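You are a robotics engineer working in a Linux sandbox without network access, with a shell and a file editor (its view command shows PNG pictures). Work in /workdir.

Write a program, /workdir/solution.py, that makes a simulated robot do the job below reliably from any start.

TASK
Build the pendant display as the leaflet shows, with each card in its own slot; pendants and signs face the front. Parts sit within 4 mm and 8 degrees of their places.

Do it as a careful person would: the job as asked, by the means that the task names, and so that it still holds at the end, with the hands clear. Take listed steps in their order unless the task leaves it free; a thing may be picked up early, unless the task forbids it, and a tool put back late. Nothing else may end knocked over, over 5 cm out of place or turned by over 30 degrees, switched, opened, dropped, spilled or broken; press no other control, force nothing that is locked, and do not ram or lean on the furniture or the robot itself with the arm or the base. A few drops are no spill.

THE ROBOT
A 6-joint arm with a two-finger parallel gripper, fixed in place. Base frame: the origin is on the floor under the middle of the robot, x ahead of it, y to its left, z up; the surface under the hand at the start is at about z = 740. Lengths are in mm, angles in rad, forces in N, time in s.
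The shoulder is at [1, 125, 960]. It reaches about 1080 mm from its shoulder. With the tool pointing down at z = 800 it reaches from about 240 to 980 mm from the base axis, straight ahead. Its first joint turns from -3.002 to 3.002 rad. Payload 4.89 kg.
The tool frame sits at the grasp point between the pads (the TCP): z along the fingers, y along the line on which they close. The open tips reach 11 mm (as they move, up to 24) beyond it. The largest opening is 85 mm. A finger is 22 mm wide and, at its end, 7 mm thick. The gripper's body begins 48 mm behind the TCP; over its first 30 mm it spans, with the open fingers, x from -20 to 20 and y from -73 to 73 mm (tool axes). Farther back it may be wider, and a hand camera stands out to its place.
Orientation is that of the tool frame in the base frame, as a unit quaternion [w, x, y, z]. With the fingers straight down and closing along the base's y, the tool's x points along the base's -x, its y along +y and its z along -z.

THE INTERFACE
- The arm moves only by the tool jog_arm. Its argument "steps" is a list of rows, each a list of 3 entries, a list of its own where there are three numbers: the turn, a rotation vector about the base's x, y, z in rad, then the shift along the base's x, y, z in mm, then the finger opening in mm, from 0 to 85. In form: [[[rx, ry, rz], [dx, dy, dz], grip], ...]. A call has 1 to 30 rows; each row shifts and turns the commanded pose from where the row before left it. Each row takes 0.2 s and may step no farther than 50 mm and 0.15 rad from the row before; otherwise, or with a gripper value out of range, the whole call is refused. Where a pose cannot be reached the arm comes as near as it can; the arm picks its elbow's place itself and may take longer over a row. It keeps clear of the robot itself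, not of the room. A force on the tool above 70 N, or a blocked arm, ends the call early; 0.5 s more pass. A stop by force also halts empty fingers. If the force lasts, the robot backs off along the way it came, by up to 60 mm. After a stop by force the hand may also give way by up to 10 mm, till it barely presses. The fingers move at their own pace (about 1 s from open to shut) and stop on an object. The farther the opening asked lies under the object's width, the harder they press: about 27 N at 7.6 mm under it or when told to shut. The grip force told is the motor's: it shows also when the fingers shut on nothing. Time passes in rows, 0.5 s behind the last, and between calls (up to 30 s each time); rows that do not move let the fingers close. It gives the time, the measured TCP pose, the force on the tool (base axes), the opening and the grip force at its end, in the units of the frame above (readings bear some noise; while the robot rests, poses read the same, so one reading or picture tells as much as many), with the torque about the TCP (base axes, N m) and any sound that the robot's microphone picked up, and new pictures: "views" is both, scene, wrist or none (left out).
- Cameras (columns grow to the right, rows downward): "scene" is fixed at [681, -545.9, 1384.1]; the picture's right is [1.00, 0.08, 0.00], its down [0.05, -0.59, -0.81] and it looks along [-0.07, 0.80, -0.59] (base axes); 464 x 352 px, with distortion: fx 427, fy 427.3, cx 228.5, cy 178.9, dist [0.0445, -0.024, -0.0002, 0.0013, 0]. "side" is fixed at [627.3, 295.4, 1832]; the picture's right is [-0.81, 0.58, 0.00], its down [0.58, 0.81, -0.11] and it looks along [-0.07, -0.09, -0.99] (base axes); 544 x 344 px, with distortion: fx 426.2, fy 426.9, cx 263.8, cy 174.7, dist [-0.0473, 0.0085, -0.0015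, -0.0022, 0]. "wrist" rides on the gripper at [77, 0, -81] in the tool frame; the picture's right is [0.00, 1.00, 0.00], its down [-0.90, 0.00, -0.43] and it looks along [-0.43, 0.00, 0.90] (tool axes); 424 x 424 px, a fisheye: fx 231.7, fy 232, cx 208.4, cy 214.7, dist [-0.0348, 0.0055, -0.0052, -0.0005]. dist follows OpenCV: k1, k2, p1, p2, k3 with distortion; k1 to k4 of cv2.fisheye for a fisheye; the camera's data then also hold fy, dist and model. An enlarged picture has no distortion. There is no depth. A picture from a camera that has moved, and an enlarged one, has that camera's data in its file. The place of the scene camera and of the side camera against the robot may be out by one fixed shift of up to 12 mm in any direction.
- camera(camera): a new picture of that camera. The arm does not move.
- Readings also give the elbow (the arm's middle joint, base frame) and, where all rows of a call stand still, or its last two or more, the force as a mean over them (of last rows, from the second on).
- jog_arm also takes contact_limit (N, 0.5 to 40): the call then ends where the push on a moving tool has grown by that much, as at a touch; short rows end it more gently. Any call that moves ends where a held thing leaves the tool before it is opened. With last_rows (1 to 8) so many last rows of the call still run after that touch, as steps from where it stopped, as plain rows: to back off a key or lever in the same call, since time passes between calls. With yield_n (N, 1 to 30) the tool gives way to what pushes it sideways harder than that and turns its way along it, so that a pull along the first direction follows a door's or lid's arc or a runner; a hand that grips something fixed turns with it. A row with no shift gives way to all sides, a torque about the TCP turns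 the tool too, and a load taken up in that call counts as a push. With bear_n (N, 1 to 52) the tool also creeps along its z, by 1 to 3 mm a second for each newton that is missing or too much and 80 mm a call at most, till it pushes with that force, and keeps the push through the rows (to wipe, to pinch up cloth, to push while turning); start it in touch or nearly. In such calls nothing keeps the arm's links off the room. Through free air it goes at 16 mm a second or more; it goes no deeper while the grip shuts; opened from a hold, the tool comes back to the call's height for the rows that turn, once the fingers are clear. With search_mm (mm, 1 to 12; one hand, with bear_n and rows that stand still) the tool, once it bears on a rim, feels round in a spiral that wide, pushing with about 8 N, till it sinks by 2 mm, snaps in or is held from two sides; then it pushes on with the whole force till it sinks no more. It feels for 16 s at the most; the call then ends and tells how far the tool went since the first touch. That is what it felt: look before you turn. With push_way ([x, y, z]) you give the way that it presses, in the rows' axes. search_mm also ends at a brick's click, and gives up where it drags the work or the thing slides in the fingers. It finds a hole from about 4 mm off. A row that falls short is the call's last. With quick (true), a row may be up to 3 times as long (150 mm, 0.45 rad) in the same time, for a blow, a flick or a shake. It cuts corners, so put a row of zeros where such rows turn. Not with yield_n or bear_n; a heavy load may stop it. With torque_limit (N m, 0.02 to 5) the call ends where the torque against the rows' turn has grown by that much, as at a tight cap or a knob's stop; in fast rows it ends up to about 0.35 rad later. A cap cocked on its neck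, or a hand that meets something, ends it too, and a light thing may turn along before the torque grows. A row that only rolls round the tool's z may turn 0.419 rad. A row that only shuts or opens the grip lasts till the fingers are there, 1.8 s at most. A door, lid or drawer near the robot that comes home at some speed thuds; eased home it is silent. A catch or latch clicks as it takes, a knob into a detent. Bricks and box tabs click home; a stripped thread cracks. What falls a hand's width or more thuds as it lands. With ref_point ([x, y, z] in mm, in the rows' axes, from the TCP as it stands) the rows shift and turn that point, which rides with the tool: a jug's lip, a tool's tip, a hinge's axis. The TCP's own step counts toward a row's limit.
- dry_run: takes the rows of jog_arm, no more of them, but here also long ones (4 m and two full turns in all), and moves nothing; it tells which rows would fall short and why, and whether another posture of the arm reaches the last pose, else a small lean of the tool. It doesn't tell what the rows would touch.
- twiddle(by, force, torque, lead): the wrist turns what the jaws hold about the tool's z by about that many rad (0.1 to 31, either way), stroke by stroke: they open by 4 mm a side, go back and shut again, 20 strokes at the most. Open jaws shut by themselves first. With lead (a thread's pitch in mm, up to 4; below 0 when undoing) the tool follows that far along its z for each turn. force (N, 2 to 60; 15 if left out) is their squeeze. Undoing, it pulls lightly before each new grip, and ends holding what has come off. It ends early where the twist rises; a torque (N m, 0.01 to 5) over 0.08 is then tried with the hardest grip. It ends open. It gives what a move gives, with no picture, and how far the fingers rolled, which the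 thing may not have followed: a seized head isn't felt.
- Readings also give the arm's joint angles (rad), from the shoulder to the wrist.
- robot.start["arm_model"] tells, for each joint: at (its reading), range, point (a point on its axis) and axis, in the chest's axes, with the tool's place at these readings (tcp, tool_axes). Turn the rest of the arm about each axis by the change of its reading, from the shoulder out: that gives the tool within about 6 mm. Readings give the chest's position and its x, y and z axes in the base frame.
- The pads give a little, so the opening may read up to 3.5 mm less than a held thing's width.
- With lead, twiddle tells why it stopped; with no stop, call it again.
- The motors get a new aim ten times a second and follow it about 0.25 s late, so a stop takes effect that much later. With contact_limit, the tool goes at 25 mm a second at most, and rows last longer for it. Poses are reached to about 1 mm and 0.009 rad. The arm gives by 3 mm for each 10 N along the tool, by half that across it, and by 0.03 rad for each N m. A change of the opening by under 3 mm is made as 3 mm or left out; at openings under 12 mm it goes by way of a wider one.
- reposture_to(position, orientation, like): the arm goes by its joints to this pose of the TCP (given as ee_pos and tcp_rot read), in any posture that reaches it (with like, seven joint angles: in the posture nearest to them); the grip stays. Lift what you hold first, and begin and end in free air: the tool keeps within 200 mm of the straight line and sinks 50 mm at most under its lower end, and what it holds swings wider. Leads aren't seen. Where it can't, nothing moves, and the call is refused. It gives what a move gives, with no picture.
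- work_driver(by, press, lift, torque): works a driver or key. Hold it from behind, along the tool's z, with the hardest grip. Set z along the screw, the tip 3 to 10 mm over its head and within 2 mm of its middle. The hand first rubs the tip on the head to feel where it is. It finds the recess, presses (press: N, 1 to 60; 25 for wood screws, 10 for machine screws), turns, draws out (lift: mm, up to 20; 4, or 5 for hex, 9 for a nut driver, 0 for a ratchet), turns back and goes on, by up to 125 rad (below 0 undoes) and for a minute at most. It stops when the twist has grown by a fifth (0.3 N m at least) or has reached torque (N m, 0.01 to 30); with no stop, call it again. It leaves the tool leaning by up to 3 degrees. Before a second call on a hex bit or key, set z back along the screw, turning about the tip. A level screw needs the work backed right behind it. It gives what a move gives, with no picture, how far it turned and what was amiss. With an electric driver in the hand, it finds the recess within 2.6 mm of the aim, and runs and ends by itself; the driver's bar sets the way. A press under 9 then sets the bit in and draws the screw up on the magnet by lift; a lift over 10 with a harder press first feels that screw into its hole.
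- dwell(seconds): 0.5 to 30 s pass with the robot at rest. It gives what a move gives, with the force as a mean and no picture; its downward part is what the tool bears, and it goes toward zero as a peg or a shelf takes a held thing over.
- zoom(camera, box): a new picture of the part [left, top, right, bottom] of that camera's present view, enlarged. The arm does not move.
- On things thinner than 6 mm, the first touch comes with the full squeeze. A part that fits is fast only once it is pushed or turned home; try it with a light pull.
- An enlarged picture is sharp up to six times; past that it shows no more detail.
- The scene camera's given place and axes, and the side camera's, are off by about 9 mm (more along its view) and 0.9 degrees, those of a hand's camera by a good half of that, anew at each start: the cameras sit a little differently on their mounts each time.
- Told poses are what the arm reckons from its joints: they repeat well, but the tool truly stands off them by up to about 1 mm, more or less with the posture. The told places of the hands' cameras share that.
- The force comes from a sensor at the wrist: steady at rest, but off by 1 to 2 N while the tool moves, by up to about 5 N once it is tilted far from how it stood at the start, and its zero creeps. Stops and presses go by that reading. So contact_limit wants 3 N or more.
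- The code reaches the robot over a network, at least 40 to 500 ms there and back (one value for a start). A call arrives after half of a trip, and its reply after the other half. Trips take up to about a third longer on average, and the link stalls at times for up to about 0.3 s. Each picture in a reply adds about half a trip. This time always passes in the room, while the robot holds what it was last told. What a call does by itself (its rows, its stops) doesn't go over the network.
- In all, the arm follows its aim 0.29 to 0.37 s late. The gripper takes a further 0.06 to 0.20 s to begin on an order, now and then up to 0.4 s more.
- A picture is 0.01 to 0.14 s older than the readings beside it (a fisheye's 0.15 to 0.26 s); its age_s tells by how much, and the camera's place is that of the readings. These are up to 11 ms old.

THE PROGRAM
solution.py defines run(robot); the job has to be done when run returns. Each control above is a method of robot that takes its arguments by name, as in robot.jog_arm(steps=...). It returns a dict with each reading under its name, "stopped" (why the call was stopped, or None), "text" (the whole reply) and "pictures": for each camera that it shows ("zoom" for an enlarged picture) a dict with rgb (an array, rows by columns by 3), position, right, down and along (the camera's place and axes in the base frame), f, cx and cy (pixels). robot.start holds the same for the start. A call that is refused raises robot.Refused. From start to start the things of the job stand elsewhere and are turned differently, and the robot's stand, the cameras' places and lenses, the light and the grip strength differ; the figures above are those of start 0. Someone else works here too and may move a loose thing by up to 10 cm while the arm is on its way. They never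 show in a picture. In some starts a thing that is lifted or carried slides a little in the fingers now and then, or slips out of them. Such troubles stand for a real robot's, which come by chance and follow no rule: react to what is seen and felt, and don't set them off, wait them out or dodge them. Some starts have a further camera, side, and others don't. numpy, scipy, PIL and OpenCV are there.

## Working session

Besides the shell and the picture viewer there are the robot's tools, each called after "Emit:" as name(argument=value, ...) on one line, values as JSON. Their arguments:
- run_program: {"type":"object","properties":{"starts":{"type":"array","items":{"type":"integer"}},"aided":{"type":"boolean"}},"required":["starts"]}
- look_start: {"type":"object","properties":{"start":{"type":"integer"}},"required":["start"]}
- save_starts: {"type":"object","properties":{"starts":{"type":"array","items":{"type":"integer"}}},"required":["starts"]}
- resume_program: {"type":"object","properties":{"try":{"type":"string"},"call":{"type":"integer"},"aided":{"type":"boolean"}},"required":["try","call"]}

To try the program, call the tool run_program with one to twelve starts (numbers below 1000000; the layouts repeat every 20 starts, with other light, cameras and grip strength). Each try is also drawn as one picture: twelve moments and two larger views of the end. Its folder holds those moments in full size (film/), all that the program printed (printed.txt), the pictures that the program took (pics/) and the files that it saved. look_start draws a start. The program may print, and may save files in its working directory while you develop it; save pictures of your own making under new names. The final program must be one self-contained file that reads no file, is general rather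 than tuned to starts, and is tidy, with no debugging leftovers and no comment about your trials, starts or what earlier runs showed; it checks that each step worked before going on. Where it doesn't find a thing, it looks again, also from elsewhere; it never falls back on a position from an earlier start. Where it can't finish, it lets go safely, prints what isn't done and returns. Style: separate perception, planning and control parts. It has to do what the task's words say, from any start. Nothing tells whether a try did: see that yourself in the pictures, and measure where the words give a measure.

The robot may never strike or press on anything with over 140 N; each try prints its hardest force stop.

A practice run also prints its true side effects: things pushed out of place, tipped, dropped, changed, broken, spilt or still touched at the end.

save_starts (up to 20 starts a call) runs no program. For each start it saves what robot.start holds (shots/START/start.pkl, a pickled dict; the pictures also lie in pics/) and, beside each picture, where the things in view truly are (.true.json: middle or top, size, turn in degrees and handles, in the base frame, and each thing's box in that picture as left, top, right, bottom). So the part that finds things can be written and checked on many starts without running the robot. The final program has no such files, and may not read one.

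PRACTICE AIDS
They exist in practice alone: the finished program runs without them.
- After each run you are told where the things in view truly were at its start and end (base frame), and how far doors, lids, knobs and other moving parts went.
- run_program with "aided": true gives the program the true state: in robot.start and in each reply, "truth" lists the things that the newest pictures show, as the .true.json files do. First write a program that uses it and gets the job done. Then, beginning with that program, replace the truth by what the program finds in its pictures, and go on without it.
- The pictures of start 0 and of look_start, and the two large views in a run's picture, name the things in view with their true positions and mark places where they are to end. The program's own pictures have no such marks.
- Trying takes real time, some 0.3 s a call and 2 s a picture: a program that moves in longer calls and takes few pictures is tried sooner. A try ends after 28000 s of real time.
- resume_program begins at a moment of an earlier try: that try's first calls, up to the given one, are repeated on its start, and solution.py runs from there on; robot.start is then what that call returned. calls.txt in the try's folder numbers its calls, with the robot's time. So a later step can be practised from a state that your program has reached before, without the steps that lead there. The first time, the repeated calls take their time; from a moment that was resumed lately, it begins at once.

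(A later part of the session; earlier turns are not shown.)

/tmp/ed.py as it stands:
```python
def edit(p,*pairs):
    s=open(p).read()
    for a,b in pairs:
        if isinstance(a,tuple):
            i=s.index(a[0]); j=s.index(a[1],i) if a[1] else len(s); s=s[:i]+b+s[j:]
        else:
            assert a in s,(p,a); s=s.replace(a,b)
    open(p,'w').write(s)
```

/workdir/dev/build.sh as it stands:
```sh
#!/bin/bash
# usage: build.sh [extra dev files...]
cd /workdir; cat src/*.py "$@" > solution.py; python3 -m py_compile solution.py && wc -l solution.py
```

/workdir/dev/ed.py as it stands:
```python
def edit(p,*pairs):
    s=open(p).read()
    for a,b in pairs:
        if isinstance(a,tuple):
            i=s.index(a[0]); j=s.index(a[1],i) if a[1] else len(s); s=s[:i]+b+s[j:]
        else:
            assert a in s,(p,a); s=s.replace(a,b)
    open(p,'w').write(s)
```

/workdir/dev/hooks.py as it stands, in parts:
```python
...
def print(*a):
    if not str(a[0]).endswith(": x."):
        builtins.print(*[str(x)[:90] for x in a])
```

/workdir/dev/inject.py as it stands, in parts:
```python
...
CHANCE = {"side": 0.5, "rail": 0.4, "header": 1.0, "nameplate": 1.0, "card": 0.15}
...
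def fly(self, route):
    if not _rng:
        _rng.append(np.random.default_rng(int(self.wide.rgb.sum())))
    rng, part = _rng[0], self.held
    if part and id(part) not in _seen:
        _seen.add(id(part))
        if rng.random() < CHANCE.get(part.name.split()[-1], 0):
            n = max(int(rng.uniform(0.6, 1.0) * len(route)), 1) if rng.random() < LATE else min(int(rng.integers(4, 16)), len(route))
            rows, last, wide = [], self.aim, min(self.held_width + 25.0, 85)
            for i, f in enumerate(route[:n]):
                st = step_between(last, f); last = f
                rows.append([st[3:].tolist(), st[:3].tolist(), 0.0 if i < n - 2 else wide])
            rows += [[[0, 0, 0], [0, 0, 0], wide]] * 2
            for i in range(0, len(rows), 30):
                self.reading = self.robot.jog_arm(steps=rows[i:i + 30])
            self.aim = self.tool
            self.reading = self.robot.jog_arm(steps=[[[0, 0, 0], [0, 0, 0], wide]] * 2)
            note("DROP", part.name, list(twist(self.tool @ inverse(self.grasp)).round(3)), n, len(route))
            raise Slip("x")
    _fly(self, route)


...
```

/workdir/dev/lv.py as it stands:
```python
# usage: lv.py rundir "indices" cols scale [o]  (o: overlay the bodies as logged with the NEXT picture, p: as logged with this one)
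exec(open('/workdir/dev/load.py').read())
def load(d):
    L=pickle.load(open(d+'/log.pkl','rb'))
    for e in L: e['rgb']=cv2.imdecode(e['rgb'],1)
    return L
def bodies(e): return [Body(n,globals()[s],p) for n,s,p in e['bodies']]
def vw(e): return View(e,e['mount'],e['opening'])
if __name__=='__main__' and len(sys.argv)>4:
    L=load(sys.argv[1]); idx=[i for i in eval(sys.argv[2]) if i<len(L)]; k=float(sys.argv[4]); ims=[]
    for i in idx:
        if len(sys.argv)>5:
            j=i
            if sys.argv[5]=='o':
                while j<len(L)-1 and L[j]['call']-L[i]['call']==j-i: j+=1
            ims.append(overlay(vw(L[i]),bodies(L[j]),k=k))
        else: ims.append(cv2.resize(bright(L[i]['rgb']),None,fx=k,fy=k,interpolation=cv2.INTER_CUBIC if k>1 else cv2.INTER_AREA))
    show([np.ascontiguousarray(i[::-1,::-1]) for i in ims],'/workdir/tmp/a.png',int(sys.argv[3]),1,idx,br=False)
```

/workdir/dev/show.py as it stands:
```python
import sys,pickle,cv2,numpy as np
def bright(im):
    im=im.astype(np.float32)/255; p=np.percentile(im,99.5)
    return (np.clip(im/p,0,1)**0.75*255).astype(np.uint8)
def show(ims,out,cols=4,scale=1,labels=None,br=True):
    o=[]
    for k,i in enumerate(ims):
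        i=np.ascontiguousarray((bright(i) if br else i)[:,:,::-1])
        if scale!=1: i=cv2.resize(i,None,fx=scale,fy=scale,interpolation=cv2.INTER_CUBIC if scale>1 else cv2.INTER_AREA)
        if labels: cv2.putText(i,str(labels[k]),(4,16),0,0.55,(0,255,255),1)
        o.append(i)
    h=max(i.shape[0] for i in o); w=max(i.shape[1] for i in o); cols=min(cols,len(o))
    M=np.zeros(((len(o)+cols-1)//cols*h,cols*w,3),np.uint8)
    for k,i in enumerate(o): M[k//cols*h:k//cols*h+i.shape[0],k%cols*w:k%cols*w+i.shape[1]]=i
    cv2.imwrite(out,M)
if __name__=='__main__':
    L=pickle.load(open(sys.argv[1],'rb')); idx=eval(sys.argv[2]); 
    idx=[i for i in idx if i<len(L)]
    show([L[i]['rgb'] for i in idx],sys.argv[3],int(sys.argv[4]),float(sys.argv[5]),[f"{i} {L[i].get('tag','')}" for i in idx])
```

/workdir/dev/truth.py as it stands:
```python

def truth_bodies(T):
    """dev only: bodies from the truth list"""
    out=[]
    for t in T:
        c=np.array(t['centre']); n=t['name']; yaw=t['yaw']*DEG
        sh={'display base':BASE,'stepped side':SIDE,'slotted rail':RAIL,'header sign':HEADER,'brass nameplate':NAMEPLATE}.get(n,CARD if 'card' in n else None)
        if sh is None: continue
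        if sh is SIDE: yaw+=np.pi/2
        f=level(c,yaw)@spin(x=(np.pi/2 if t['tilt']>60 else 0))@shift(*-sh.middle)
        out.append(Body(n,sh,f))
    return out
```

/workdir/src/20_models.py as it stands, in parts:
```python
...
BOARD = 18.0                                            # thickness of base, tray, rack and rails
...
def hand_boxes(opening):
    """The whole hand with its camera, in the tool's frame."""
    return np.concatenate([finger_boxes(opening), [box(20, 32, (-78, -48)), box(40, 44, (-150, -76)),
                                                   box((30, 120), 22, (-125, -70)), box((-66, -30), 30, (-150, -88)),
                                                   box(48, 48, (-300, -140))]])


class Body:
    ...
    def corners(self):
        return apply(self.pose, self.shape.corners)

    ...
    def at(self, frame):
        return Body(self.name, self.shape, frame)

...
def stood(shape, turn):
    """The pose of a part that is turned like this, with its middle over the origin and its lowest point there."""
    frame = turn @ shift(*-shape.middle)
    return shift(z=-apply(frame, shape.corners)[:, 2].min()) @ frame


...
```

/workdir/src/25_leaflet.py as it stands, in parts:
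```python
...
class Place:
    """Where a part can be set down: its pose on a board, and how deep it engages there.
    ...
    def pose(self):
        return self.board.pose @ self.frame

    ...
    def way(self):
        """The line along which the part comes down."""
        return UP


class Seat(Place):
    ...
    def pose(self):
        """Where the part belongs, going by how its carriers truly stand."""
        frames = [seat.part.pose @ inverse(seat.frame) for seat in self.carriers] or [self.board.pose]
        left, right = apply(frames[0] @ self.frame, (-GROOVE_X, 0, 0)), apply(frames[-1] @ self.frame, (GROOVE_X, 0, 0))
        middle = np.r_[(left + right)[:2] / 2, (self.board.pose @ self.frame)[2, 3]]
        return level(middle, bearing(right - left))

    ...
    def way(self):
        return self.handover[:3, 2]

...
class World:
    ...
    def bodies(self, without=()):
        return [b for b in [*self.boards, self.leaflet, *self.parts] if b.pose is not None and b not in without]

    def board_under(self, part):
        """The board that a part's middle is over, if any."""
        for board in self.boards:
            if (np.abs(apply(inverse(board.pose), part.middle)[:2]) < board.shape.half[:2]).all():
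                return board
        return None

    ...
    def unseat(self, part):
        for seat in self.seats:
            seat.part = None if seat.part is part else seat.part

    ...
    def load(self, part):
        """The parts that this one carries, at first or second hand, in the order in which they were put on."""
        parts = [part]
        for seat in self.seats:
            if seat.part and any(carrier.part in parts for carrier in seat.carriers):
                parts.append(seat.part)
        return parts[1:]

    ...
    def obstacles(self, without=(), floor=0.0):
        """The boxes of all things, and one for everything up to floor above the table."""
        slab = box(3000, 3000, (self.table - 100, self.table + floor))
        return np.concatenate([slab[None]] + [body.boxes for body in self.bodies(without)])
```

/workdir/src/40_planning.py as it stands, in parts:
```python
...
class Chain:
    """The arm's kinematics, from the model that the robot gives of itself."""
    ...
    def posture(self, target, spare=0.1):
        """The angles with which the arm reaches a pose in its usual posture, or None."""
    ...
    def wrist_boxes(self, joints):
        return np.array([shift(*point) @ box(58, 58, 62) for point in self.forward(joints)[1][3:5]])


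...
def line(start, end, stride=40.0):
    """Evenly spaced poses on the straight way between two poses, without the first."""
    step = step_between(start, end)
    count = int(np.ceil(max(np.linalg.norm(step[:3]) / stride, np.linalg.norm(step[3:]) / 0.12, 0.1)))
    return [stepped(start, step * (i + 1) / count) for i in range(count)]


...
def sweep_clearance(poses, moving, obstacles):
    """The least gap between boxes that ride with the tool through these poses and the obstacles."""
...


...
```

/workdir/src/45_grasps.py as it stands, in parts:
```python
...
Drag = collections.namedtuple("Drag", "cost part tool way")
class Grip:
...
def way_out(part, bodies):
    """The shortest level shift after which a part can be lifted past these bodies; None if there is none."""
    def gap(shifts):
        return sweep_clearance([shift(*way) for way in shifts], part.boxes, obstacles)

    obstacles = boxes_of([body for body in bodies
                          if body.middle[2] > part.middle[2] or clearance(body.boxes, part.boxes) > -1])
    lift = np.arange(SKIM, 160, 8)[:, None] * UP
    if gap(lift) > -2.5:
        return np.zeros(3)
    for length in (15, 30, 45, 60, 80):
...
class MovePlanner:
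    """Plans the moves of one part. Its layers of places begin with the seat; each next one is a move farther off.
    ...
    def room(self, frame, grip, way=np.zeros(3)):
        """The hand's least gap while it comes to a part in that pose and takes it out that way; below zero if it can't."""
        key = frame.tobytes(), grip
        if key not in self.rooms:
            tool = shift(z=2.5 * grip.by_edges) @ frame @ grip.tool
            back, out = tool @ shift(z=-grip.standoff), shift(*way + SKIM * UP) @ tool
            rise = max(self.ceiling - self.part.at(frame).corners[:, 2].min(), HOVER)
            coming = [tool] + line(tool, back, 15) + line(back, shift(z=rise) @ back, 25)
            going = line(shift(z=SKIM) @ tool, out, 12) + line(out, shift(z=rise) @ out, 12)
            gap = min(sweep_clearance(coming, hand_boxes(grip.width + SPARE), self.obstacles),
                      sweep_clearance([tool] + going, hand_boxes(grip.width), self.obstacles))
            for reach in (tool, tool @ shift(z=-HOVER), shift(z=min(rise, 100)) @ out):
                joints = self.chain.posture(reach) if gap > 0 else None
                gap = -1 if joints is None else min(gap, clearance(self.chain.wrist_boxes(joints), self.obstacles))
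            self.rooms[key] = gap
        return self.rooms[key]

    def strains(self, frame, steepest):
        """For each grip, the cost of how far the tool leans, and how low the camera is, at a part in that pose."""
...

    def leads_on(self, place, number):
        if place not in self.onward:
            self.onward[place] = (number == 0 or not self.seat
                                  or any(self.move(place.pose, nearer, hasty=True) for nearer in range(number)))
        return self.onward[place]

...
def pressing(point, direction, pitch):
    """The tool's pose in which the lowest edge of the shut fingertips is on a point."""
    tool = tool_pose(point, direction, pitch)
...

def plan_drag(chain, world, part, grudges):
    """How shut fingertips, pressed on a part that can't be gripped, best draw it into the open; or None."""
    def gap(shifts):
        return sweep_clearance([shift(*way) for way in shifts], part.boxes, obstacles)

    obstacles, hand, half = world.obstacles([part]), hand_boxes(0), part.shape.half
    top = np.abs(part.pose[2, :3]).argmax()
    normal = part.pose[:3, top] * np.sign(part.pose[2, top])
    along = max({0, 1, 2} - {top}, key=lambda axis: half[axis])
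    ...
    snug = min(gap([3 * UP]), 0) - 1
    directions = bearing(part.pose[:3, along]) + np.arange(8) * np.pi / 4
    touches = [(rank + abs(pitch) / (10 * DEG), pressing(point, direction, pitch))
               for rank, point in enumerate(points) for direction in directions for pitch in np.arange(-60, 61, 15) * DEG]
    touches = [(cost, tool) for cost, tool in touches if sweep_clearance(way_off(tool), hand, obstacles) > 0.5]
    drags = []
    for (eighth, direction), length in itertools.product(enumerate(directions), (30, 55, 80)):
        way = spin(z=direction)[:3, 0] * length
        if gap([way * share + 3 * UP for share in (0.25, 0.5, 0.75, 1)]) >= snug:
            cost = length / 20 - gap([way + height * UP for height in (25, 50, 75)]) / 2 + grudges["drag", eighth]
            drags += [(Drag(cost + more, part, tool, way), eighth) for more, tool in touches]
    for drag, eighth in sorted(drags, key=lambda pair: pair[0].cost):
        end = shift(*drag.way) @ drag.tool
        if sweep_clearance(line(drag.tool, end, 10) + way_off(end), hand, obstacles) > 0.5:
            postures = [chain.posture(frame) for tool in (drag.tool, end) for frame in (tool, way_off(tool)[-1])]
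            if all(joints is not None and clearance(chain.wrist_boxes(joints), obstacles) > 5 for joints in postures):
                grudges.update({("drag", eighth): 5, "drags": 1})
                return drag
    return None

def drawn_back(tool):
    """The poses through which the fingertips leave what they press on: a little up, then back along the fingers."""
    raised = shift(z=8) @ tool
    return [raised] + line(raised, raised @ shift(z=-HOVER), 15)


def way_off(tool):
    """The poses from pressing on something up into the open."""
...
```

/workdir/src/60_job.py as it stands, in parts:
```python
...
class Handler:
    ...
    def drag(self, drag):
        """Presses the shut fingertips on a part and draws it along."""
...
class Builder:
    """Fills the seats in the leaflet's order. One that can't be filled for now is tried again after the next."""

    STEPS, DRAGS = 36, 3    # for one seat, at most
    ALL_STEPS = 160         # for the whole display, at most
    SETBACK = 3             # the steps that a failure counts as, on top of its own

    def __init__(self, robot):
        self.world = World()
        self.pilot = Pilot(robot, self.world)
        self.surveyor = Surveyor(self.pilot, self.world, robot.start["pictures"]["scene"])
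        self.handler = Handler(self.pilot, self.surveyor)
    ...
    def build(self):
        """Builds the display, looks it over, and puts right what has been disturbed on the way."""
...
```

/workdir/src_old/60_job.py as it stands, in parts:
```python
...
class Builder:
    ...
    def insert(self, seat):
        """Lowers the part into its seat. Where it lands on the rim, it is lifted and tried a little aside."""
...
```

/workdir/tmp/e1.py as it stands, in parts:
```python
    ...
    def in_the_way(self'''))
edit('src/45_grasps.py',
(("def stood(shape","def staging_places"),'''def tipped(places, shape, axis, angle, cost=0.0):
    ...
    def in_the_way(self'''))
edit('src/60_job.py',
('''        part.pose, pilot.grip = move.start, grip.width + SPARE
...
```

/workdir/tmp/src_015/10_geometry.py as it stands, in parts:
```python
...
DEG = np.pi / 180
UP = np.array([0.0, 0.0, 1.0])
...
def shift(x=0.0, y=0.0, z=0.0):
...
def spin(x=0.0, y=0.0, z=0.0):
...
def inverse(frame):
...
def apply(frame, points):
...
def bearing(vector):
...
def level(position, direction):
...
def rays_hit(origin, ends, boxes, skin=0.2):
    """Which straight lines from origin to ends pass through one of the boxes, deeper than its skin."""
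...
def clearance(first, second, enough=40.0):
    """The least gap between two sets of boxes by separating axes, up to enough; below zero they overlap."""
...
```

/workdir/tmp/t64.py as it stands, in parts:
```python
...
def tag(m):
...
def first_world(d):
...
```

```bash
cd /workdir; cat dev/load.py; cat > tmp/t84.py <<'EOF'
# offline: whole build with perfect execution; mode n = normal, u = one card dropped in/near display
exec(open('/workdir/tmp/t64.py').read().split("if __name__=='__main__':\n  rng")[0])
class P: pass
def builder(w,chain):
    b=Builder.__new__(Builder); b.world=w; b.pilot=P(); b.pilot.chain=chain
    b.steps, b.grudges = collections.Counter(), collections.defaultdict(collections.Counter)
    b.out=''
    def attempt(step,seat):
        w.unseat(step.part)
        if isinstance(step,Drag):
            step.part.pose=shift(*step.way)@step.part.pose; b.out+=' drag(%d)'%np.linalg.norm(step.way)
            p=step.part
            bd=w.board_under(p); p.pose=shift(z=w.table+BOARD*bool(bd)-p.corners[:,2].min())@p.pose
        else:
            b.grudges[seat][step.place.frame.tobytes()] += 2 * (step.place is not seat)
            step.part.pose=step.place.pose
            if step.place is seat: seat.part=step.part
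            t=tag(step)
            if step.place is not seat or step.way.any() or step.cost>6: b.out+=' %s:%s%s'%(step.part.name.split()[-1][:4],t,'~%d'%np.linalg.norm(step.way) if step.way.any() else '')
            else: b.out+=' .'
    b.attempt=attempt
    b.surveyor=P(); b.surveyor.seek=lambda *a:None; b.surveyor.survey=lambda:None; b.surveyor.inspect=lambda *a:None
    return b
if __name__=='__main__':
  mode=sys.argv[1]; rng=np.random.default_rng(int(sys.argv[2]))
  for d in sys.argv[3:]:
    k=int(d.split('start')[-1])%20
    chain=Chain(pickle.load(open('shots/%d/start.pkl'%k,'rb'))); w=first_world(d); t=time.time()
    b=builder(w,chain)
    if mode!='n':
        n=int(rng.integers(5,17))
        for seat in w.seats[:n]:
            part=[p for p in w.loose if p.name==seat.kind][0]; part.pose=seat.pose; seat.part=part
        part=[p for p in w.loose if p.name==w.seats[n].kind][0]
        for _ in range(2000):
            c=apply(w.base.pose,(rng.uniform(-110,110),rng.uniform(-70,80),BOARD))
            part.pose=level(c,rng.uniform(-3,3))@stood(part.shape,spin(x=rng.choice([-1,1])*np.pi/2))
            if clearance(shift(z=0.5)@part.boxes,w.obstacles([part]))>0: break
        b.out+='seat %d at %s'%(n,apply(inverse(w.base.pose),part.middle)[:2].round())
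    b.build()
    print(d[5:],b.out,'| missing',[s.name for s in w.seats if not s.part],'steps',sum(b.steps.values()),'%.0fs'%(time.time()-t),flush=True)
EOF
(timeout 560 python3 tmp/t84.py n 0 runs/017* runs/018_start2[1-4] > tmp/o1.txt 2>&1 &
timeout 560 python3 tmp/t84.py n 0 runs/019* runs/018_start2[5-9] > tmp/o2.txt 2>&1; wait); cat tmp/o1.txt tmp/o2.txt
```

```text
import glob,pickle,sys
sys.path.insert(0,'/workdir/dev')
for _f in sorted(glob.glob('/workdir/src/*.py')): exec(compile(open(_f).read(),_f,'exec'))
from show import show, bright
np.set_printoptions(precision=3,suppress=True,linewidth=170)
def overlay(view,bodies,scene=(),k=2,match=True):
    im=cv2.resize(bright(view.rgb),None,fx=k,fy=k,interpolation=cv2.INTER_CUBIC)
    for b in bodies:
        t=Trace(view,b,list(scene)+list(bodies))
        if not len(t.points): continue
        t.linearise(); t.match(0.3)
        for p,o,s,sp in zip(t.pixels,t.offsets,t.strength,t.spread):
            ok=abs(o)<sp and s>0.3
            cv2.circle(im,tuple(int(round(((c+0.5)*k-0.5)*16)) for c in p),18,(0,255,0) if ok else (255,0,255),-1,cv2.LINE_AA,4)
    return im
def rect(view,T,ax,ay,org,xr,yr,res,grid=10):
    xs=np.arange(xr[0],xr[1],res); ys=np.arange(yr[1],yr[0],-res)
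    P=np.array(org)+xs[None,:,None]*np.array(ax)+ys[:,None,None]*np.array(ay)
    uv=view.project(apply(T,P)).astype(np.float32)
    im=cv2.remap(bright(view.rgb),uv[...,0],uv[...,1],cv2.INTER_CUBIC)
    if grid:
        for x in range(int(np.ceil(xr[0]/grid))*grid,int(xr[1]),grid):
            c=min(int(round((x-xr[0])/res)),len(xs)-1); im[::4,c]=(0,0,255); cv2.putText(im,str(x),(c+2,10),0,0.35,(0,0,255),1)
        for y in range(int(np.ceil(yr[0]/grid))*grid,int(yr[1]),grid):
            c=min(int(round((yr[1]-y)/res)),len(ys)-1); im[c,::4]=(0,0,255); cv2.putText(im,str(y),(2,c-2),0,0.35,(0,0,255),1)
    return im
exec(open('/workdir/dev/truth.py').read())
import time,json
def truth(k):
    T=[]
    for f in glob.glob('/workdir/shots/%s/pics/*.true.json'%(int(k)%20)):
        j=json.load(open(f)); j=j if isinstance(j,list) else j.get('things',j)
        T+=[t for t in j if t['centre'] not in [u['centre'] for u in T]]
    return truth_bodies(T)
017_start20  . . . . rail:Sd(w24 10>10) . . . . . . . . . . . . . . | missing [] steps 19 8s
017_start28  . . . . . . . . . . . . . . . . . . . | missing [] steps 19 0s
017_start34  rail:t(w24 0>0) . . . . . . . . . . . . . . . . . . . | missing [] steps 20 1s
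017_start36  . . . . . . . . . . . . . . . . . . . | missing [] steps 19 1s
017_start38  . . . . . . . . . . . . . . . . . . . | missing [] steps 19 1s
017_start39  . . . . . . . . . . . . . . . . . . . | missing [] steps 19 0s
018_start21  . . . . . . . . . . . . . . . . . . . | missing [] steps 19 1s
018_start22  . . . . . . . . . . . . . . . . . . . | missing [] steps 19 1s
018_start23  . . . . . . . . . . . . . . . . . . . | missing [] steps 19 0s
018_start24  . . . . . . . . . . . . . . . . . . . | missing [] steps 19 1s
019_start30  . . . . rail:t(w18 1>52) . . . . . . . . . . . . . . . | missing [] steps 20 5s
019_start31  . . . . . . . . . . . . . . . . . . . | missing [] steps 19 0s
019_start32  . . . . . . . . . . . . . . . . . . . | missing [] steps 19 0s
019_start33  rail:t(w24 0>0) . . . . . . . . . . . . . . . . . . . | missing [] steps 20 1s
019_start35  . . . . rail:t(w18 0>52) . . . . . . . . . . . . . . . | missing [] steps 20 4s
019_start37  . . . . . . . . . . . . . . . . . . . | missing [] steps 19 1s
019_start41  . . . . . . . . . . . . . . . . . . . | missing [] steps 19 1s
019_start42  . . . . . . . . . . . . . . . . . . . | missing [] steps 19 1s
018_start25  . . . . . . . . . . . . . . . . . . . | missing [] steps 19 0s
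018_start26  . . . . . . . . . . . . . . . . . . . | missing [] steps 19 1s
018_start27  . . . . . . . . . . . . . . . . . . . | missing [] steps 19 0s
018_start29  . . . . . . . . . . . . . . . . . . . | missing [] steps 19 0s
```

```bash
cd /workdir; (timeout 560 python3 tmp/t84.py u 1 runs/017* runs/018_start2[1-4] > tmp/o1.txt 2>&1 &
timeout 560 python3 tmp/t84.py u 2 runs/019* runs/018_start2[5-9] > tmp/o2.txt 2>&1; wait); cat tmp/o1.txt tmp/o2.txt | cut -c1-600
```

```text
The teal ring card has to wait: there is no room to grip the teal ring card.
017_start20 seat 10 at [-41.  -7.] card:rd(w2 0>0) card:rd(w2 0>0) card:rd(w2 0>0) card:rd(w2 0>0) card:rd(w2 0>0) rail:t(w24 0>0) rail:t(w24 0>0) drag(55) drag(29) drag(29) . . . . . . . card:rd(w2 0>0) card:rd(w2 0>0) card:rd(w2 0>0) card:rd(w2 0>0) rail:t(w24 0>0) card:t(w44 0>0) card:Sd(w44 45>45) . . . . . . . . . . . . . | missing [] steps 41 64s
017_start28 seat 9 at [ 11. -66.] card:t(w44 30>30)~45 card:rd(w44 45>45) . . . . . . . . . . | missing [] steps 12 2s
017_start34 seat 11 at [-37.  48.] drag(30) card:t(w44 30>30)~30 card:Sd(w44 45>45) . . . . . . . | missing [] steps 10 3s
The teal ring card has to wait: there is no room to grip the teal ring card.
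017_start36 seat 10 at [-81. -10.] card:rd(w2 0>0) card:rd(w2 0>0) card:rd(w2 0>0) card:rd(w2 0>0) card:rd(w2 0>0) rail:t(w24 0>0) rail:t(w24 0>0) drag(80) drag(30) drag(30) . . . . . . . card:rd(w2 0>0) card:rd(w2 0>0) card:rd(w2 0>0) card:rd(w2 0>0) rail:t(w24 0>0) card:t(w44 0>0) card:Sd(w44 45>45) . . . . . . . . . . . . . | missing [] steps 41 52s
The black bar card has to wait: what carries it is not in place.
017_start38 seat 8 at [ 55. -28.] card:rd(w2 0>0) card:rd(w2 0>0) card:rd(w2 0>0) rail:t(w24 0>0) rail:t(w24 0>0) rail:t(w24 0>0) card:rd(w44 60>30) . . . . . . . . . . . . . . . . . | missing [] steps 28 44s
017_start39 seat 16 at [-75.  75.] card:Sd(w44 45>45)~45 . . | missing [] steps 3 0s
The black bar card has to wait: what carries it is not in place.
018_start21 seat 8 at [27. 47.] drag(30) drag(29) drag(30) card:rd(w2 0>0) card:rd(w2 0>0) card:rd(w2 0>0) rail:t(w24 0>0) card:t(w62 0>0) . . . . card:Sd(w44 45>45) . . . . . . . . . . | missing [] steps 27 12s
The white bar card has to wait: there is no room to grip the white bar card.
The white bar card has to wait: there is no room to grip the white bar card.
The white bar card has to wait: there is no room to grip the white bar card.
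018_start22 seat 14 at [-53.  56.] drag(55) drag(29) drag(30) card:rd(w2 0>0) card:rd(w2 0>0) card:rd(w2 0>0) card:rd(w2 0>0) rail:t(w24 0>0) card:rd(w2 0>0) . . . . . card:rd(w2 0>0) card:rd(w2 0>0) card:rd(w2 0>0) card:rd(w2 0>0) rail:t(w24 0>0) . . . . . card:rd(w2 0>0) card:rd(w2 0>0) card:rd(w2 0>0) card:rd(w2 0>0) rail:t(w24 0>0) . . . . . card:rd(w2 0>0) card:rd(w2 0>0) card:rd(w2 0>0) card:rd(w2 0>0) rail:t(w24 0>0) . . . . . . . . . | missing ['white bar card'] steps 60 16s
018_start23 seat 13 at [ 56. -48.] card:t(w44 30>30)~45 card:rd(w44 45>45) . . . . . . | missing [] steps 8 3s
018_start24 seat 5 at [ 63. -41.] drag(80) card:t(w44 0>0) card:rd(w44 45>45) . . . . . . . . . . . . . . | missing [] steps 17 3s
019_start30 seat 15 at [-44.  52.] drag(80) card:Sd(w44 45>45) . . . | missing [] steps 5 3s
019_start31 seat 9 at [ 50. -42.] drag(80) drag(54) card:t(w44 0>0) card:rd(w44 45>45) . . . . . . . . . . | missing [] steps 14 4s
019_start32 seat 11 at [35. 14.] card:rd(w2 0>0) card:rd(w2 0>0) card:rd(w2 0>0) card:rd(w2 0>0) rail:t(w24 0>0) drag(80) drag(55) card:t(w44 0>0) card:Sd(w44 45>45) . . . . . . . . . . . . | missing [] steps 21 22s
The white round card has to wait: there is no room to grip the white round card.
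The white round card has to wait: there is no room to grip the white round card.
019_start33 seat 13 at [37. -7.] card:rd(w2 0>0) card:rd(w2 0>0) card:rd(w2 0>0) card:rd(w2 0>0) card:rd(w2 0>0) card:rd(w2 0>0) card:rd(w2 0>0) card:rd(w2 0>0) rail:t(w24 0>0) rail:t(w24 0>0) drag(54) drag(30) drag(30) rail:t(w24 0>0) . . . . . . . . . . . card:rd(w2 0>0) card:rd(w2 0>0) card:rd(w2 0>0) card:rd(w2 0>0) rail:t(w24 0>0) card:rd(w2 0>0) card:rd(w2 0>0) card:rd(w2 0>0) card:rd(w2 0>0) rail:t(w24 0>0) rail:t(w24 0>0) . . . . . . . . . . . card:rd(w2 0>0) card:rd(w2 0>0) card:rd(w2 0>0) . . . . . . . . | missing ['white round card'] steps 66 87s
The white diamond card has to wait: there is no room to grip the white diamond card.
019_start35 seat 16 at [ 40. -11.] card:rd(w2 0>0) card:rd(w2 0>0) card:rd(w2 0>0) card:rd(w2 0>0) card:rd(w2 0>0) card:rd(w2 0>0) card:rd(w2 0>0) card:rd(w2 0>0) card:rd(w2 0>0) card:rd(w2 0>0) card:rd(w2 0>0) rail:t(w24 0>0) rail:t(w24 0>0) drag(55) drag(30) drag(30) . . . . . . . . . . . . . card:rd(w2 0>0) card:rd(w2 0>0) card:rd(w2 0>0) card:t(w62 20>20)~60 card:rd(w44 45>45) . . . . . . | missing [] steps 44 78s
019_start37 seat 8 at [ 2. 64.] drag(55) drag(30) drag(30) card:t(w44 20>20) card:Sd(w44 45>45) . . . . . . . . . . | missing [] steps 15 5s
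019_start41 seat 16 at [-86. -54.] drag(55) drag(55) card:t(w44 0>0) card:Sd(w44 45>45) . . | missing [] steps 6 4s
019_start42 seat 15 at [40. 57.] card:t(w44 20>20)~80 card:Sd(w44 45>45) . . . | missing [] steps 5 1s
018_start25 seat 9 at [ 4. 19.] card:rd(w2 0>0) card:rd(w2 0>0) card:rd(w2 0>0) card:rd(w2 0>0) rail:t(w24 0>1) drag(80) drag(80) card:t(w44 0>1) card:rd(w44 59>30) . . . . . . . . . . . . . . . | missing [] steps 24 15s
The teal ring card has to wait: there is no room to grip the teal ring card.
018_start26 seat 10 at [86. 22.] card:rd(w2 0>0) card:rd(w2 0>0) card:rd(w2 0>0) card:rd(w2 0>0) rail:t(w24 0>0) card:rd(w2 0>0) rail:t(w24 0>0) drag(55) drag(30) drag(30) . . . . . . . card:rd(w2 0>0) card:rd(w2 0>0) card:rd(w2 0>0) card:rd(w2 0>0) rail:t(w24 0>0) card:t(w44 0>0) card:Sd(w44 45>45) . . . . . . . . . . . . . | missing [] steps 41 19s
The teal ring card has to wait: what carries it is not in place.
018_start27 seat 10 at [ 42. -19.] card:rd(w2 0>0) card:rd(w2 0>0) card:rd(w2 0>0) card:rd(w2 0>0) card:rd(w2 0>0) rail:t(w24 0>0) rail:t(w24 0>0) drag(80) card:rd(w44 45>45) . . . . . . . . . . . . . . . . | missing [] steps 29 56s
018_start29 seat 7 at [-88. -64.] drag(55) drag(30) card:rd(w44 45>45) . . . . . . . . . . . . | missing [] steps 15 3s
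```

```bash
cd /workdir; python3 - <<'EOF'
import sys; sys.path.insert(0,'dev')
from ed import edit
edit('src/45_grasps.py',
("""    def gap(shifts):
        return sweep_clearance([shift(*way) for way in shifts], part.boxes, obstacles)

    obstacles, hand, half = world.obstacles([part]), hand_boxes(0), part.shape.half
""","""    def gap(shifts):
        return sweep_clearance([shift(*way) for way in shifts], part.boxes, obstacles)

    def openness(way):
        return gap([way + height * UP for height in (25, 50, 75)])

    obstacles, hand, half = world.obstacles([part]), hand_boxes(0), part.shape.half
"""),
("""        if gap([way * share + 3 * UP for share in (0.25, 0.5, 0.75, 1)]) >= snug:
            cost = length / 20 - gap([way + height * UP for height in (25, 50, 75)]) / 2 + grudges["drag", eighth]
""","""        gain = openness(way) - openness(0)
        if gain > 4 and gap([way * share + 3 * UP for share in (0.25, 0.5, 0.75, 1)]) >= snug:
            cost = length / 20 - gain / 2 + grudges["drag", eighth]
"""))
edit('src/60_job.py',("STEPS, DRAGS = 36, 3 ","STEPS, DRAGS = 36, 6 "))
EOF
(timeout 560 python3 tmp/t84.py u 1 runs/017* runs/018_start2[1-4] > tmp/o1.txt 2>&1 &
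timeout 560 python3 tmp/t84.py u 2 runs/019* runs/018_start2[5-9] > tmp/o2.txt 2>&1; wait); cat tmp/o1.txt tmp/o2.txt | sed 's/card:rd(w2 0>0)/c/g; s/rail:t(w24 0>0)/R/g; s/ \././g' | cut -c1-400
```

```text
The teal ring card has to wait: there is no room to grip the teal ring card.
The teal ring card has to wait: there is no room to grip the teal ring card.
The teal ring card has to wait: there is no room to grip the teal ring card.
017_start20 seat 10 at [-41.  -7.] c c c c c R R drag(55) R........ drag(29) drag(55) c c c card:rd(w2 10>10) card:t(w44 30>10) R.... card:Sd(w44 45>45) card:rd(w2 10>10) c c card:t(w44 30>10) R.... card:t(w44 0>0) card:Sd(w44 45>45) c c.......... | missing ['teal ring card'] steps 65 74s
017_start28 seat 9 at [ 11. -66.] card:t(w44 30>30)~45 card:rd(w44 45>45).......... | missing [] steps 12 2s
017_start34 seat 11 at [-37.  48.] drag(30) card:t(w44 30>30)~30 card:Sd(w44 45>45)....... | missing [] steps 10 3s
The teal ring card has to wait: there is no room to grip the teal ring card.
017_start36 seat 10 at [-81. -10.] c c c c c R R drag(80) R........ c c c c R drag(55) drag(55) card:t(w44 0>0) card:Sd(w44 45>45)............. | missing [] steps 43 63s
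The black bar card has to wait: what carries it is not in place.
017_start38 seat 8 at [ 55. -28.] c c c R R R card:rd(w44 60>30)................. | missing [] steps 28 44s
017_start39 seat 16 at [-75.  75.] card:Sd(w44 45>45)~45.. | missing [] steps 3 0s
The black bar card has to wait: what carries it is not in place.
018_start21 seat 8 at [27. 47.] c c c R card:t(w62 0>0).... card:Sd(w44 45>45).......... | missing [] steps 24 9s
The white bar card has to wait: there is no room to grip the white bar card.
The white bar card has to wait: there is no room to grip the white bar card.
The white bar card has to wait: there is no room to grip the white bar card.
The white bar card has to wait: there is no room to grip the white bar card.
018_start22 seat 14 at [-53.  56.] drag(55) c c c c R c..... c c c c R..... c c c c R..... c c c c R......... | missing ['white bar card'] steps 62 32s
018_start23 seat 13 at [ 56. -48.] card:t(w44 30>30)~45 card:rd(w44 45>45)...... | missing [] steps 8 3s
018_start24 seat 5 at [ 63. -41.] drag(80) card:t(w44 0>0) card:rd(w44 45>45).............. | missing [] steps 17 2s
019_start30 seat 15 at [-44.  52.] drag(80) card:Sd(w44 45>45)... | missing [] steps 5 3s
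019_start31 seat 9 at [ 50. -42.] drag(80) drag(54) card:t(w44 0>0) card:rd(w44 45>45).......... | missing [] steps 14 3s
019_start32 seat 11 at [35. 14.] c c c c R drag(80) drag(55) card:t(w44 0>0) card:Sd(w44 45>45)............ | missing [] steps 21 22s
The white round card has to wait: there is no room to grip the white round card.
The white round card has to wait: there is no room to grip the white round card.
The white round card has to wait: there is no room to grip the white round card.
019_start33 seat 13 at [37. -7.] c c c c c c c c R R drag(54) R........... c c c c R drag(54)..... c c c c R..... c...... | missing ['white round card'] steps 63 91s
The white diamond card has to wait: what carries it is not in place.
019_start35 seat 16 at [ 40. -11.] c c c c c c c c c c c R R drag(55) R card:rd(w44 45>45)................. | missing [] steps 37 76s
019_start37 seat 8 at [ 2. 64.] drag(55) c c drag(55) card:t(w62 10>10) card:Sd(w44 45>45)............ | missing [] steps 18 6s
019_start41 seat 16 at [-86. -54.] drag(55) drag(55) card:t(w44 0>0) card:Sd(w44 45>45).. | missing [] steps 6 4s
019_start42 seat 15 at [40. 57.] card:t(w44 20>20)~80 card:Sd(w44 45>45)... | missing [] steps 5 1s
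018_start25 seat 9 at [ 4. 19.] c c c c rail:t(w24 0>1) drag(80) drag(80) card:t(w44 0>1) card:rd(w44 59>30)............... | missing [] steps 24 15s
The teal ring card has to wait: what carries it is not in place.
018_start26 seat 10 at [86. 22.] c c c c R c R drag(55) R card:rd(w44 45>45)................. | missing [] steps 31 19s
The teal ring card has to wait: what carries it is not in place.
018_start27 seat 10 at [ 42. -19.] c c c c c R R drag(80) card:rd(w44 45>45)................ | missing [] steps 29 52s
018_start29 seat 7 at [-88. -64.] drag(55) drag(30) card:rd(w44 45>45)............ | missing [] steps 15 3s
```

```bash
cd /workdir; python3 - <<'EOF'
s=open('tmp/t84.py').read()
s=s.replace("""b.out+=' drag(%d)'%np.linalg.norm(step.way)""","""b.out+=' drag%s'%str(apply(inverse(w.base.pose),step.part.middle)[:2].round().astype(int).tolist()).replace(' ','')""")
s=s.replace("mode=sys.argv[1]; rng=np.random.default_rng(int(sys.argv[2]))","mode=sys.argv[1]")
s=s.replace("    b=builder(w,chain)\n","    b=builder(w,chain); rng=np.random.default_rng([int(sys.argv[2]),int(d.split('start')[-1])])\n")
s=s.replace("    b.build()\n","    import io,contextlib\n    with contextlib.redirect_stdout(io.StringIO()): b.build()\n    b.out=b.out.replace('card:rd(w2 0>0)','c').replace('rail:t(w24 0>0)','R').replace(' .','.').replace(' c c',' cc')\n    b.out+=' leaflet %s'%apply(inverse(w.base.pose),w.leaflet.pose[:3,3])[:2].round()\n")
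open('tmp/t84.py','w').write(s)
EOF
(timeout 570 python3 tmp/t84.py u 3 runs/017* runs/018_start2[1-4] > tmp/o1.txt 2>&1 &
timeout 570 python3 tmp/t84.py u 3 runs/019* runs/018_start2[5-9] > tmp/o2.txt 2>&1; wait); cat tmp/o1.txt tmp/o2.txt | cut -c1-400
```

```text
017_start20 seat 14 at [ 8. 61.] drag[-6,114] cc cc R..... cc cc R..... cc cc R..... cc ccard:rd(w2 10>10) R......... leaflet [-215.    5.] | missing ['white bar card'] steps 61 30s
017_start28 seat 7 at [-38. -61.] card:rd(w44 30>60)~45............ leaflet [-68. 124.] | missing [] steps 13 0s
017_start34 seat 16 at [-64. -42.] drag[-66,-122] card:rd(w44 45>45)... leaflet [-36. 195.] | missing [] steps 5 1s
017_start36 seat 12 at [ 32. -66.] card:t(w62 0>0) card:rd(w44 45>45)....... leaflet [-92. 173.] | missing [] steps 9 1s
017_start38 seat 8 at [-59. -10.] cc c R R R side:b(w12 0>0)....... cc c R R R side:t(w12 0>0)....... cc c R R R card:rd(w44 45>45)................. leaflet [-162. -156.] | missing [] steps 64 116s
017_start39 seat 6 at [ 90. -54.] drag[133,-122] drag[187,-134] card:t(w44 0>0) card:Sd(w44 45>45)............ leaflet [190. 172.] | missing [] steps 16 3s
018_start21 seat 14 at [ 91. -56.] card:rd(w44 45>45)~45..... leaflet [-104.  208.] | missing [] steps 6 0s
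018_start22 seat 13 at [ 5. 56.] drag[42,127] cc cc R..... cc cc R..... cc card:rd(w2 10>10) c R..... cc card:rd(w2 10>10) c R.......... leaflet [-212.  -67.] | missing ['white round card'] steps 62 25s
018_start23 seat 8 at [70. 21.] cc c R drag[33,92].... drag[49,144] card:t(w62 0>0) card:Sd(w44 45>45).......... leaflet [ 41. 188.] | missing [] steps 26 11s
018_start24 seat 6 at [-29. -62.] card:t(w44 0>0)~60 card:Sd(w44 45>45)............ leaflet [  4. 192.] | missing [] steps 14 1s
019_start30 seat 10 at [63. -2.] cc cc c R R drag[47,50] R........ card:t(w62 60>10)~45 card:rd(w44 30>60)......... leaflet [-181. -103.] | missing [] steps 32 52s
019_start31 seat 7 at [50.  6.] cc R R drag[41,34] R..... cc R drag[-30,71] card:t(w62 0>0)... card:Sd(w44 45>45)........... leaflet [210.  72.] | missing [] steps 39 23s
019_start32 seat 8 at [ 50. -48.] drag[37,-101]..... c. c...... leaflet [-167.  -42.] | missing ['black bar card'] steps 51 43s
019_start33 seat 11 at [-74.  58.] cc cc R drag[-54,80] card:t(w44 0>0) card:Sd(w44 45>45)............ leaflet [-104.  174.] | missing [] steps 20 11s
019_start35 seat 16 at [-49.  60.] drag[-69,111] drag[-58,138] card:t(w62 0>0) card:rd(w44 45>45)... leaflet [-111.  194.] | missing [] steps 7 4s
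019_start37 seat 15 at [41. 21.] cc cc c R drag[52,100]...... cc cc R..... cc cc R..... cc cc R........ leaflet [-13. 170.] | missing ['white ring card'] steps 62 28s
019_start41 seat 13 at [73. 38.] cc cc c R drag[56,90] drag[80,139] card:t(w62 0>0) card:Sd(w44 60>30)........... leaflet [-102.  210.] | missing [] steps 21 9s
019_start42 seat 15 at [47. 69.] card:t(w44 20>20)~60 card:rd(w44 45>45).... leaflet [-213.  -72.] | missing [] steps 6 1s
018_start25 seat 8 at [-35.  41.] card:rd(w44 45>45)~60........... leaflet [ 158. -146.] | missing [] steps 12 0s
018_start26 seat 14 at [-62.  50.] cc cc R card:t(w44 30>30) card:Sd(w44 45>45)......... leaflet [ 23. 165.] | missing [] steps 16 8s
018_start27 seat 13 at [-40.  36.] cc cc c R drag[-16,86] drag[-34,138] card:t(w44 0>0) card:rd(w44 45>45)............ leaflet [ 13. 195.] | missing [] steps 22 9s
018_start29 seat 13 at [-32. -11.] cc cc cc cc R R drag[-19,43] R card:rd(w44 45>45)................. leaflet [-22. 132.] | missing [] steps 34 62s
```

```bash
cd /workdir; python3 - <<'EOF'
import sys; sys.path.insert(0,'dev')
from ed import edit
edit('src/45_grasps.py',
("""    def leads_on(self, place, number):
""","""    def can_take(self, frame):
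        \"\"\"Whether the part could be gripped and taken out if it were in that pose.\"\"\"
        way = way_out(self.part.at(frame), self.world.bodies([self.part]))
        return way is not None and any(self.room(frame, grip, way) > 2 for grip, strain
                                       in zip(self.grips, self.strains(frame, Place.steepest)) if strain < np.inf)

    def leads_on(self, place, number):
"""),
(("def plan_drag(","def drawn_back("),'''def drag_ways(chain, world, part, directions):
    """Level shifts that bring a part where it can be gripped, or nearer to the open: cost, direction's number, shift."""
    def gap(shifts):
        return sweep_clearance([shift(*way) for way in shifts], part.boxes, planner.obstacles)

    def openness(way):
        return gap([way + height * UP for height in (25, 50, 75)])

    planner, snug = MovePlanner(chain, world, part, None, None, ()), None
    snug = min(gap([3 * UP]), 0) - 1
    for (number, direction), length in itertools.product(enumerate(directions), (30, 55, 80, 110)):
        way = spin(z=direction)[:3, 0] * length
        if gap([way * share + 3 * UP for share in np.linspace(0.15, 1, 7)]) >= snug:
            end, gain = part.at(shift(*way) @ part.pose), openness(way) - openness(0)
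            falls = bool(world.board_under(part)) and not world.board_under(end)
            if planner.can_take(shift(z=-BOARD * falls) @ end.pose):
                yield length / 20 - gain / 2, number, way
            elif gain > 4 and not falls:
                yield length / 20 - gain / 2 + 40, number, way


def plan_drag(chain, world, part, grudges):
    """How shut fingertips, pressed on a part that can't be gripped, best draw it into the open; or None."""
    obstacles, hand, half = world.obstacles([part]), hand_boxes(0), part.shape.half
    top = np.abs(part.pose[2, :3]).argmax()
    normal = part.pose[:3, top] * np.sign(part.pose[2, top])
    along = max({0, 1, 2} - {top}, key=lambda axis: half[axis])
    points = [part.middle + normal * half[top] + part.pose[:3, along] * half[along] * share
              for share in (0, -0.4, 0.4, -0.75, 0.75)]
    points = [point for point in points if rays_hit(point, point - 2 * normal[None], part.boxes)[0]]
    directions = bearing(part.pose[:3, along]) + np.arange(8) * np.pi / 4
    touches = [(rank + abs(pitch) / 10, pressing(point, direction, pitch * DEG))
               for rank, point in enumerate(points) for direction in directions for pitch in range(-60, 61, 15)]
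    touches = [(cost, tool) for cost, tool in touches if sweep_clearance(way_off(tool), hand, obstacles) > 0.5]
    ways = drag_ways(chain, world, part, directions) if touches else ()
    drags = [(Drag(cost + more + grudges["drag", number], part, tool, way), number)
             for cost, number, way in ways for more, tool in touches]
    for drag, number in sorted(drags, key=lambda pair: pair[0].cost):
        end = shift(*drag.way) @ drag.tool
        if sweep_clearance(line(drag.tool, end, 10) + way_off(end), hand, obstacles) > 0.5:
            postures = [chain.posture(frame) for tool in (drag.tool, end) for frame in (tool, way_off(tool)[-1])]
            if all(joints is not None and clearance(chain.wrist_boxes(joints), obstacles) > 5 for joints in postures):
                grudges.update({("drag", number): 5, "drags": 1})
                return drag
    return None


'''),
("    planner, snug = MovePlanner(chain, world, part, None, None, ()), None\n","    planner = MovePlanner(chain, world, part, None, None, ())\n"),
("        key = frame.tobytes(), grip\n","        key = frame.tobytes(), grip, way.tobytes()\n"))
EOF
(timeout 570 python3 tmp/t84.py u 3 runs/017* runs/018_start2[1-4] > tmp/o1.txt 2>&1 &
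timeout 570 python3 tmp/t84.py u 3 runs/019* runs/018_start2[5-9] > tmp/o2.txt 2>&1; wait); cat tmp/o1.txt tmp/o2.txt | cut -c1-400
```

```text
017_start20 seat 14 at [ 8. 61.] drag[-20,168] card:rd(w44 30>60)..... leaflet [-215.    5.] | missing [] steps 7 12s
017_start28 seat 7 at [-38. -61.] card:rd(w44 30>60)~45............ leaflet [-68. 124.] | missing [] steps 13 0s
017_start34 seat 16 at [-64. -42.] drag[-66,-152] card:t(w44 0>0) card:rd(w44 45>45)... leaflet [-36. 195.] | missing [] steps 6 7s
017_start36 seat 12 at [ 32. -66.] card:t(w62 0>0) card:rd(w44 45>45)....... leaflet [-92. 173.] | missing [] steps 9 1s
017_start38 seat 8 at [-59. -10.] cc c R R R drag[-58,-40] drag[-37,-61] drag[-58,-82] drag[-28,-82] drag[-58,-82] drag[-37,-61]...... card:t(w62 0>0)~14 card:rd(w44 30>60)........... leaflet [-162. -156.] | missing [] steps 35 55s
017_start39 seat 6 at [ 90. -54.] drag[83,-84] card:t(w44 0>0) card:Sd(w44 45>45)............ leaflet [190. 172.] | missing [] steps 15 5s
018_start21 seat 14 at [ 91. -56.] card:rd(w44 45>45)~45..... leaflet [-104.  208.] | missing [] steps 6 0s
018_start22 seat 13 at [ 5. 56.] drag[57,153] card:t(w44 0>0) card:Sd(w44 45>45)..... leaflet [-212.  -67.] | missing [] steps 8 10s
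018_start23 seat 8 at [70. 21.] cc c R drag[44,69] card:t(w44 0>0).... card:t(w44 0>0) card:Sd(w44 45>45).......... leaflet [ 41. 188.] | missing [] steps 26 11s
018_start24 seat 6 at [-29. -62.] card:t(w44 0>0)~60 card:Sd(w44 45>45)............ leaflet [  4. 192.] | missing [] steps 14 1s
019_start30 seat 10 at [63. -2.] cc cc c R R drag[47,50] drag[61,77] drag[32,68] drag[61,77] drag[47,50] drag[20,64]....... card:t(w62 30>30)~30 card:rd(w44 30>60)......... leaflet [-181. -103.] | missing [] steps 35 65s
019_start31 seat 7 at [50.  6.] cc R R drag[41,34] drag[15,48] drag[-14,39] drag[15,48] drag[28,75] drag[15,48] R..... cc R card:t(w62 10>10)... card:Sd(w44 45>45)........... leaflet [210.  72.] | missing [] steps 43 43s
019_start32 seat 8 at [ 50. -48.] drag[31,-126] card:t(w62 0>0) card:Sd(w44 45>45).......... leaflet [-167.  -42.] | missing [] steps 13 5s
019_start33 seat 11 at [-74.  58.] cc cc R drag[-54,80] card:t(w44 0>0) card:Sd(w44 45>45)............ leaflet [-104.  174.] | missing [] steps 20 14s
019_start35 seat 16 at [-49.  60.] drag[-77,71] card:t(w44 30>30)~60 card:rd(w44 45>45)... leaflet [-111.  194.] | missing [] steps 6 8s
019_start37 seat 15 at [41. 21.] cc cc c R drag[-8,84] card:t(w44 0>0) card:rd(w44 30>60).......... leaflet [-13. 170.] | missing [] steps 19 13s
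019_start41 seat 13 at [73. 38.] cc cc c R drag[2,73] card:t(w44 0>0) card:rd(w44 30>60)............ leaflet [-102.  210.] | missing [] steps 21 29s
019_start42 seat 15 at [47. 69.] card:t(w44 20>20)~60 card:rd(w44 45>45).... leaflet [-213.  -72.] | missing [] steps 6 1s
018_start25 seat 8 at [-35.  41.] card:rd(w44 45>45)~60........... leaflet [ 158. -146.] | missing [] steps 12 0s
018_start26 seat 14 at [-62.  50.] cc c drag[-42,71] card:t(w44 10>10)~80 card:Sd(w44 45>45)....... leaflet [ 23. 165.] | missing [] steps 13 33s
018_start27 seat 13 at [-40.  36.] cc cc c R drag[8,136] card:t(w44 0>0) card:rd(w44 45>45)............ leaflet [ 13. 195.] | missing [] steps 21 50s
018_start29 seat 13 at [-32. -11.] cc cc cc cc R R drag[-19,43] drag[6,58] card:rd(w44 45>45)................ leaflet [-22. 132.] | missing [] steps 29 75s
```

```bash
cd /workdir; cat > dev/late.py <<'EOF'

CHANCE.update(side=0, rail=0, card=0.4, header=0, nameplate=0)
LATE = 1.0
EOF
sed -i 's/rng.uniform(0.6, 1.0) \* len(route)/rng.uniform(0.75, 1.1) * len(route)/; s/n = max(int(rng.uniform(0.75, 1.1) \* len(route)), 1)/n = min(max(int(rng.uniform(0.75, 1.1) * len(route)), 1), len(route))/' dev/inject.py; grep -n "rng.uniform" dev/inject.py; dev/build.sh dev/hooks.py dev/inject.py dev/late.py
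```

```text
18:            n = min(max(int(rng.uniform(0.75, 1.1) * len(route)), 1), len(route)) if rng.random() < LATE else min(int(rng.integers(4, 16)), len(route))
2548 solution.py
```

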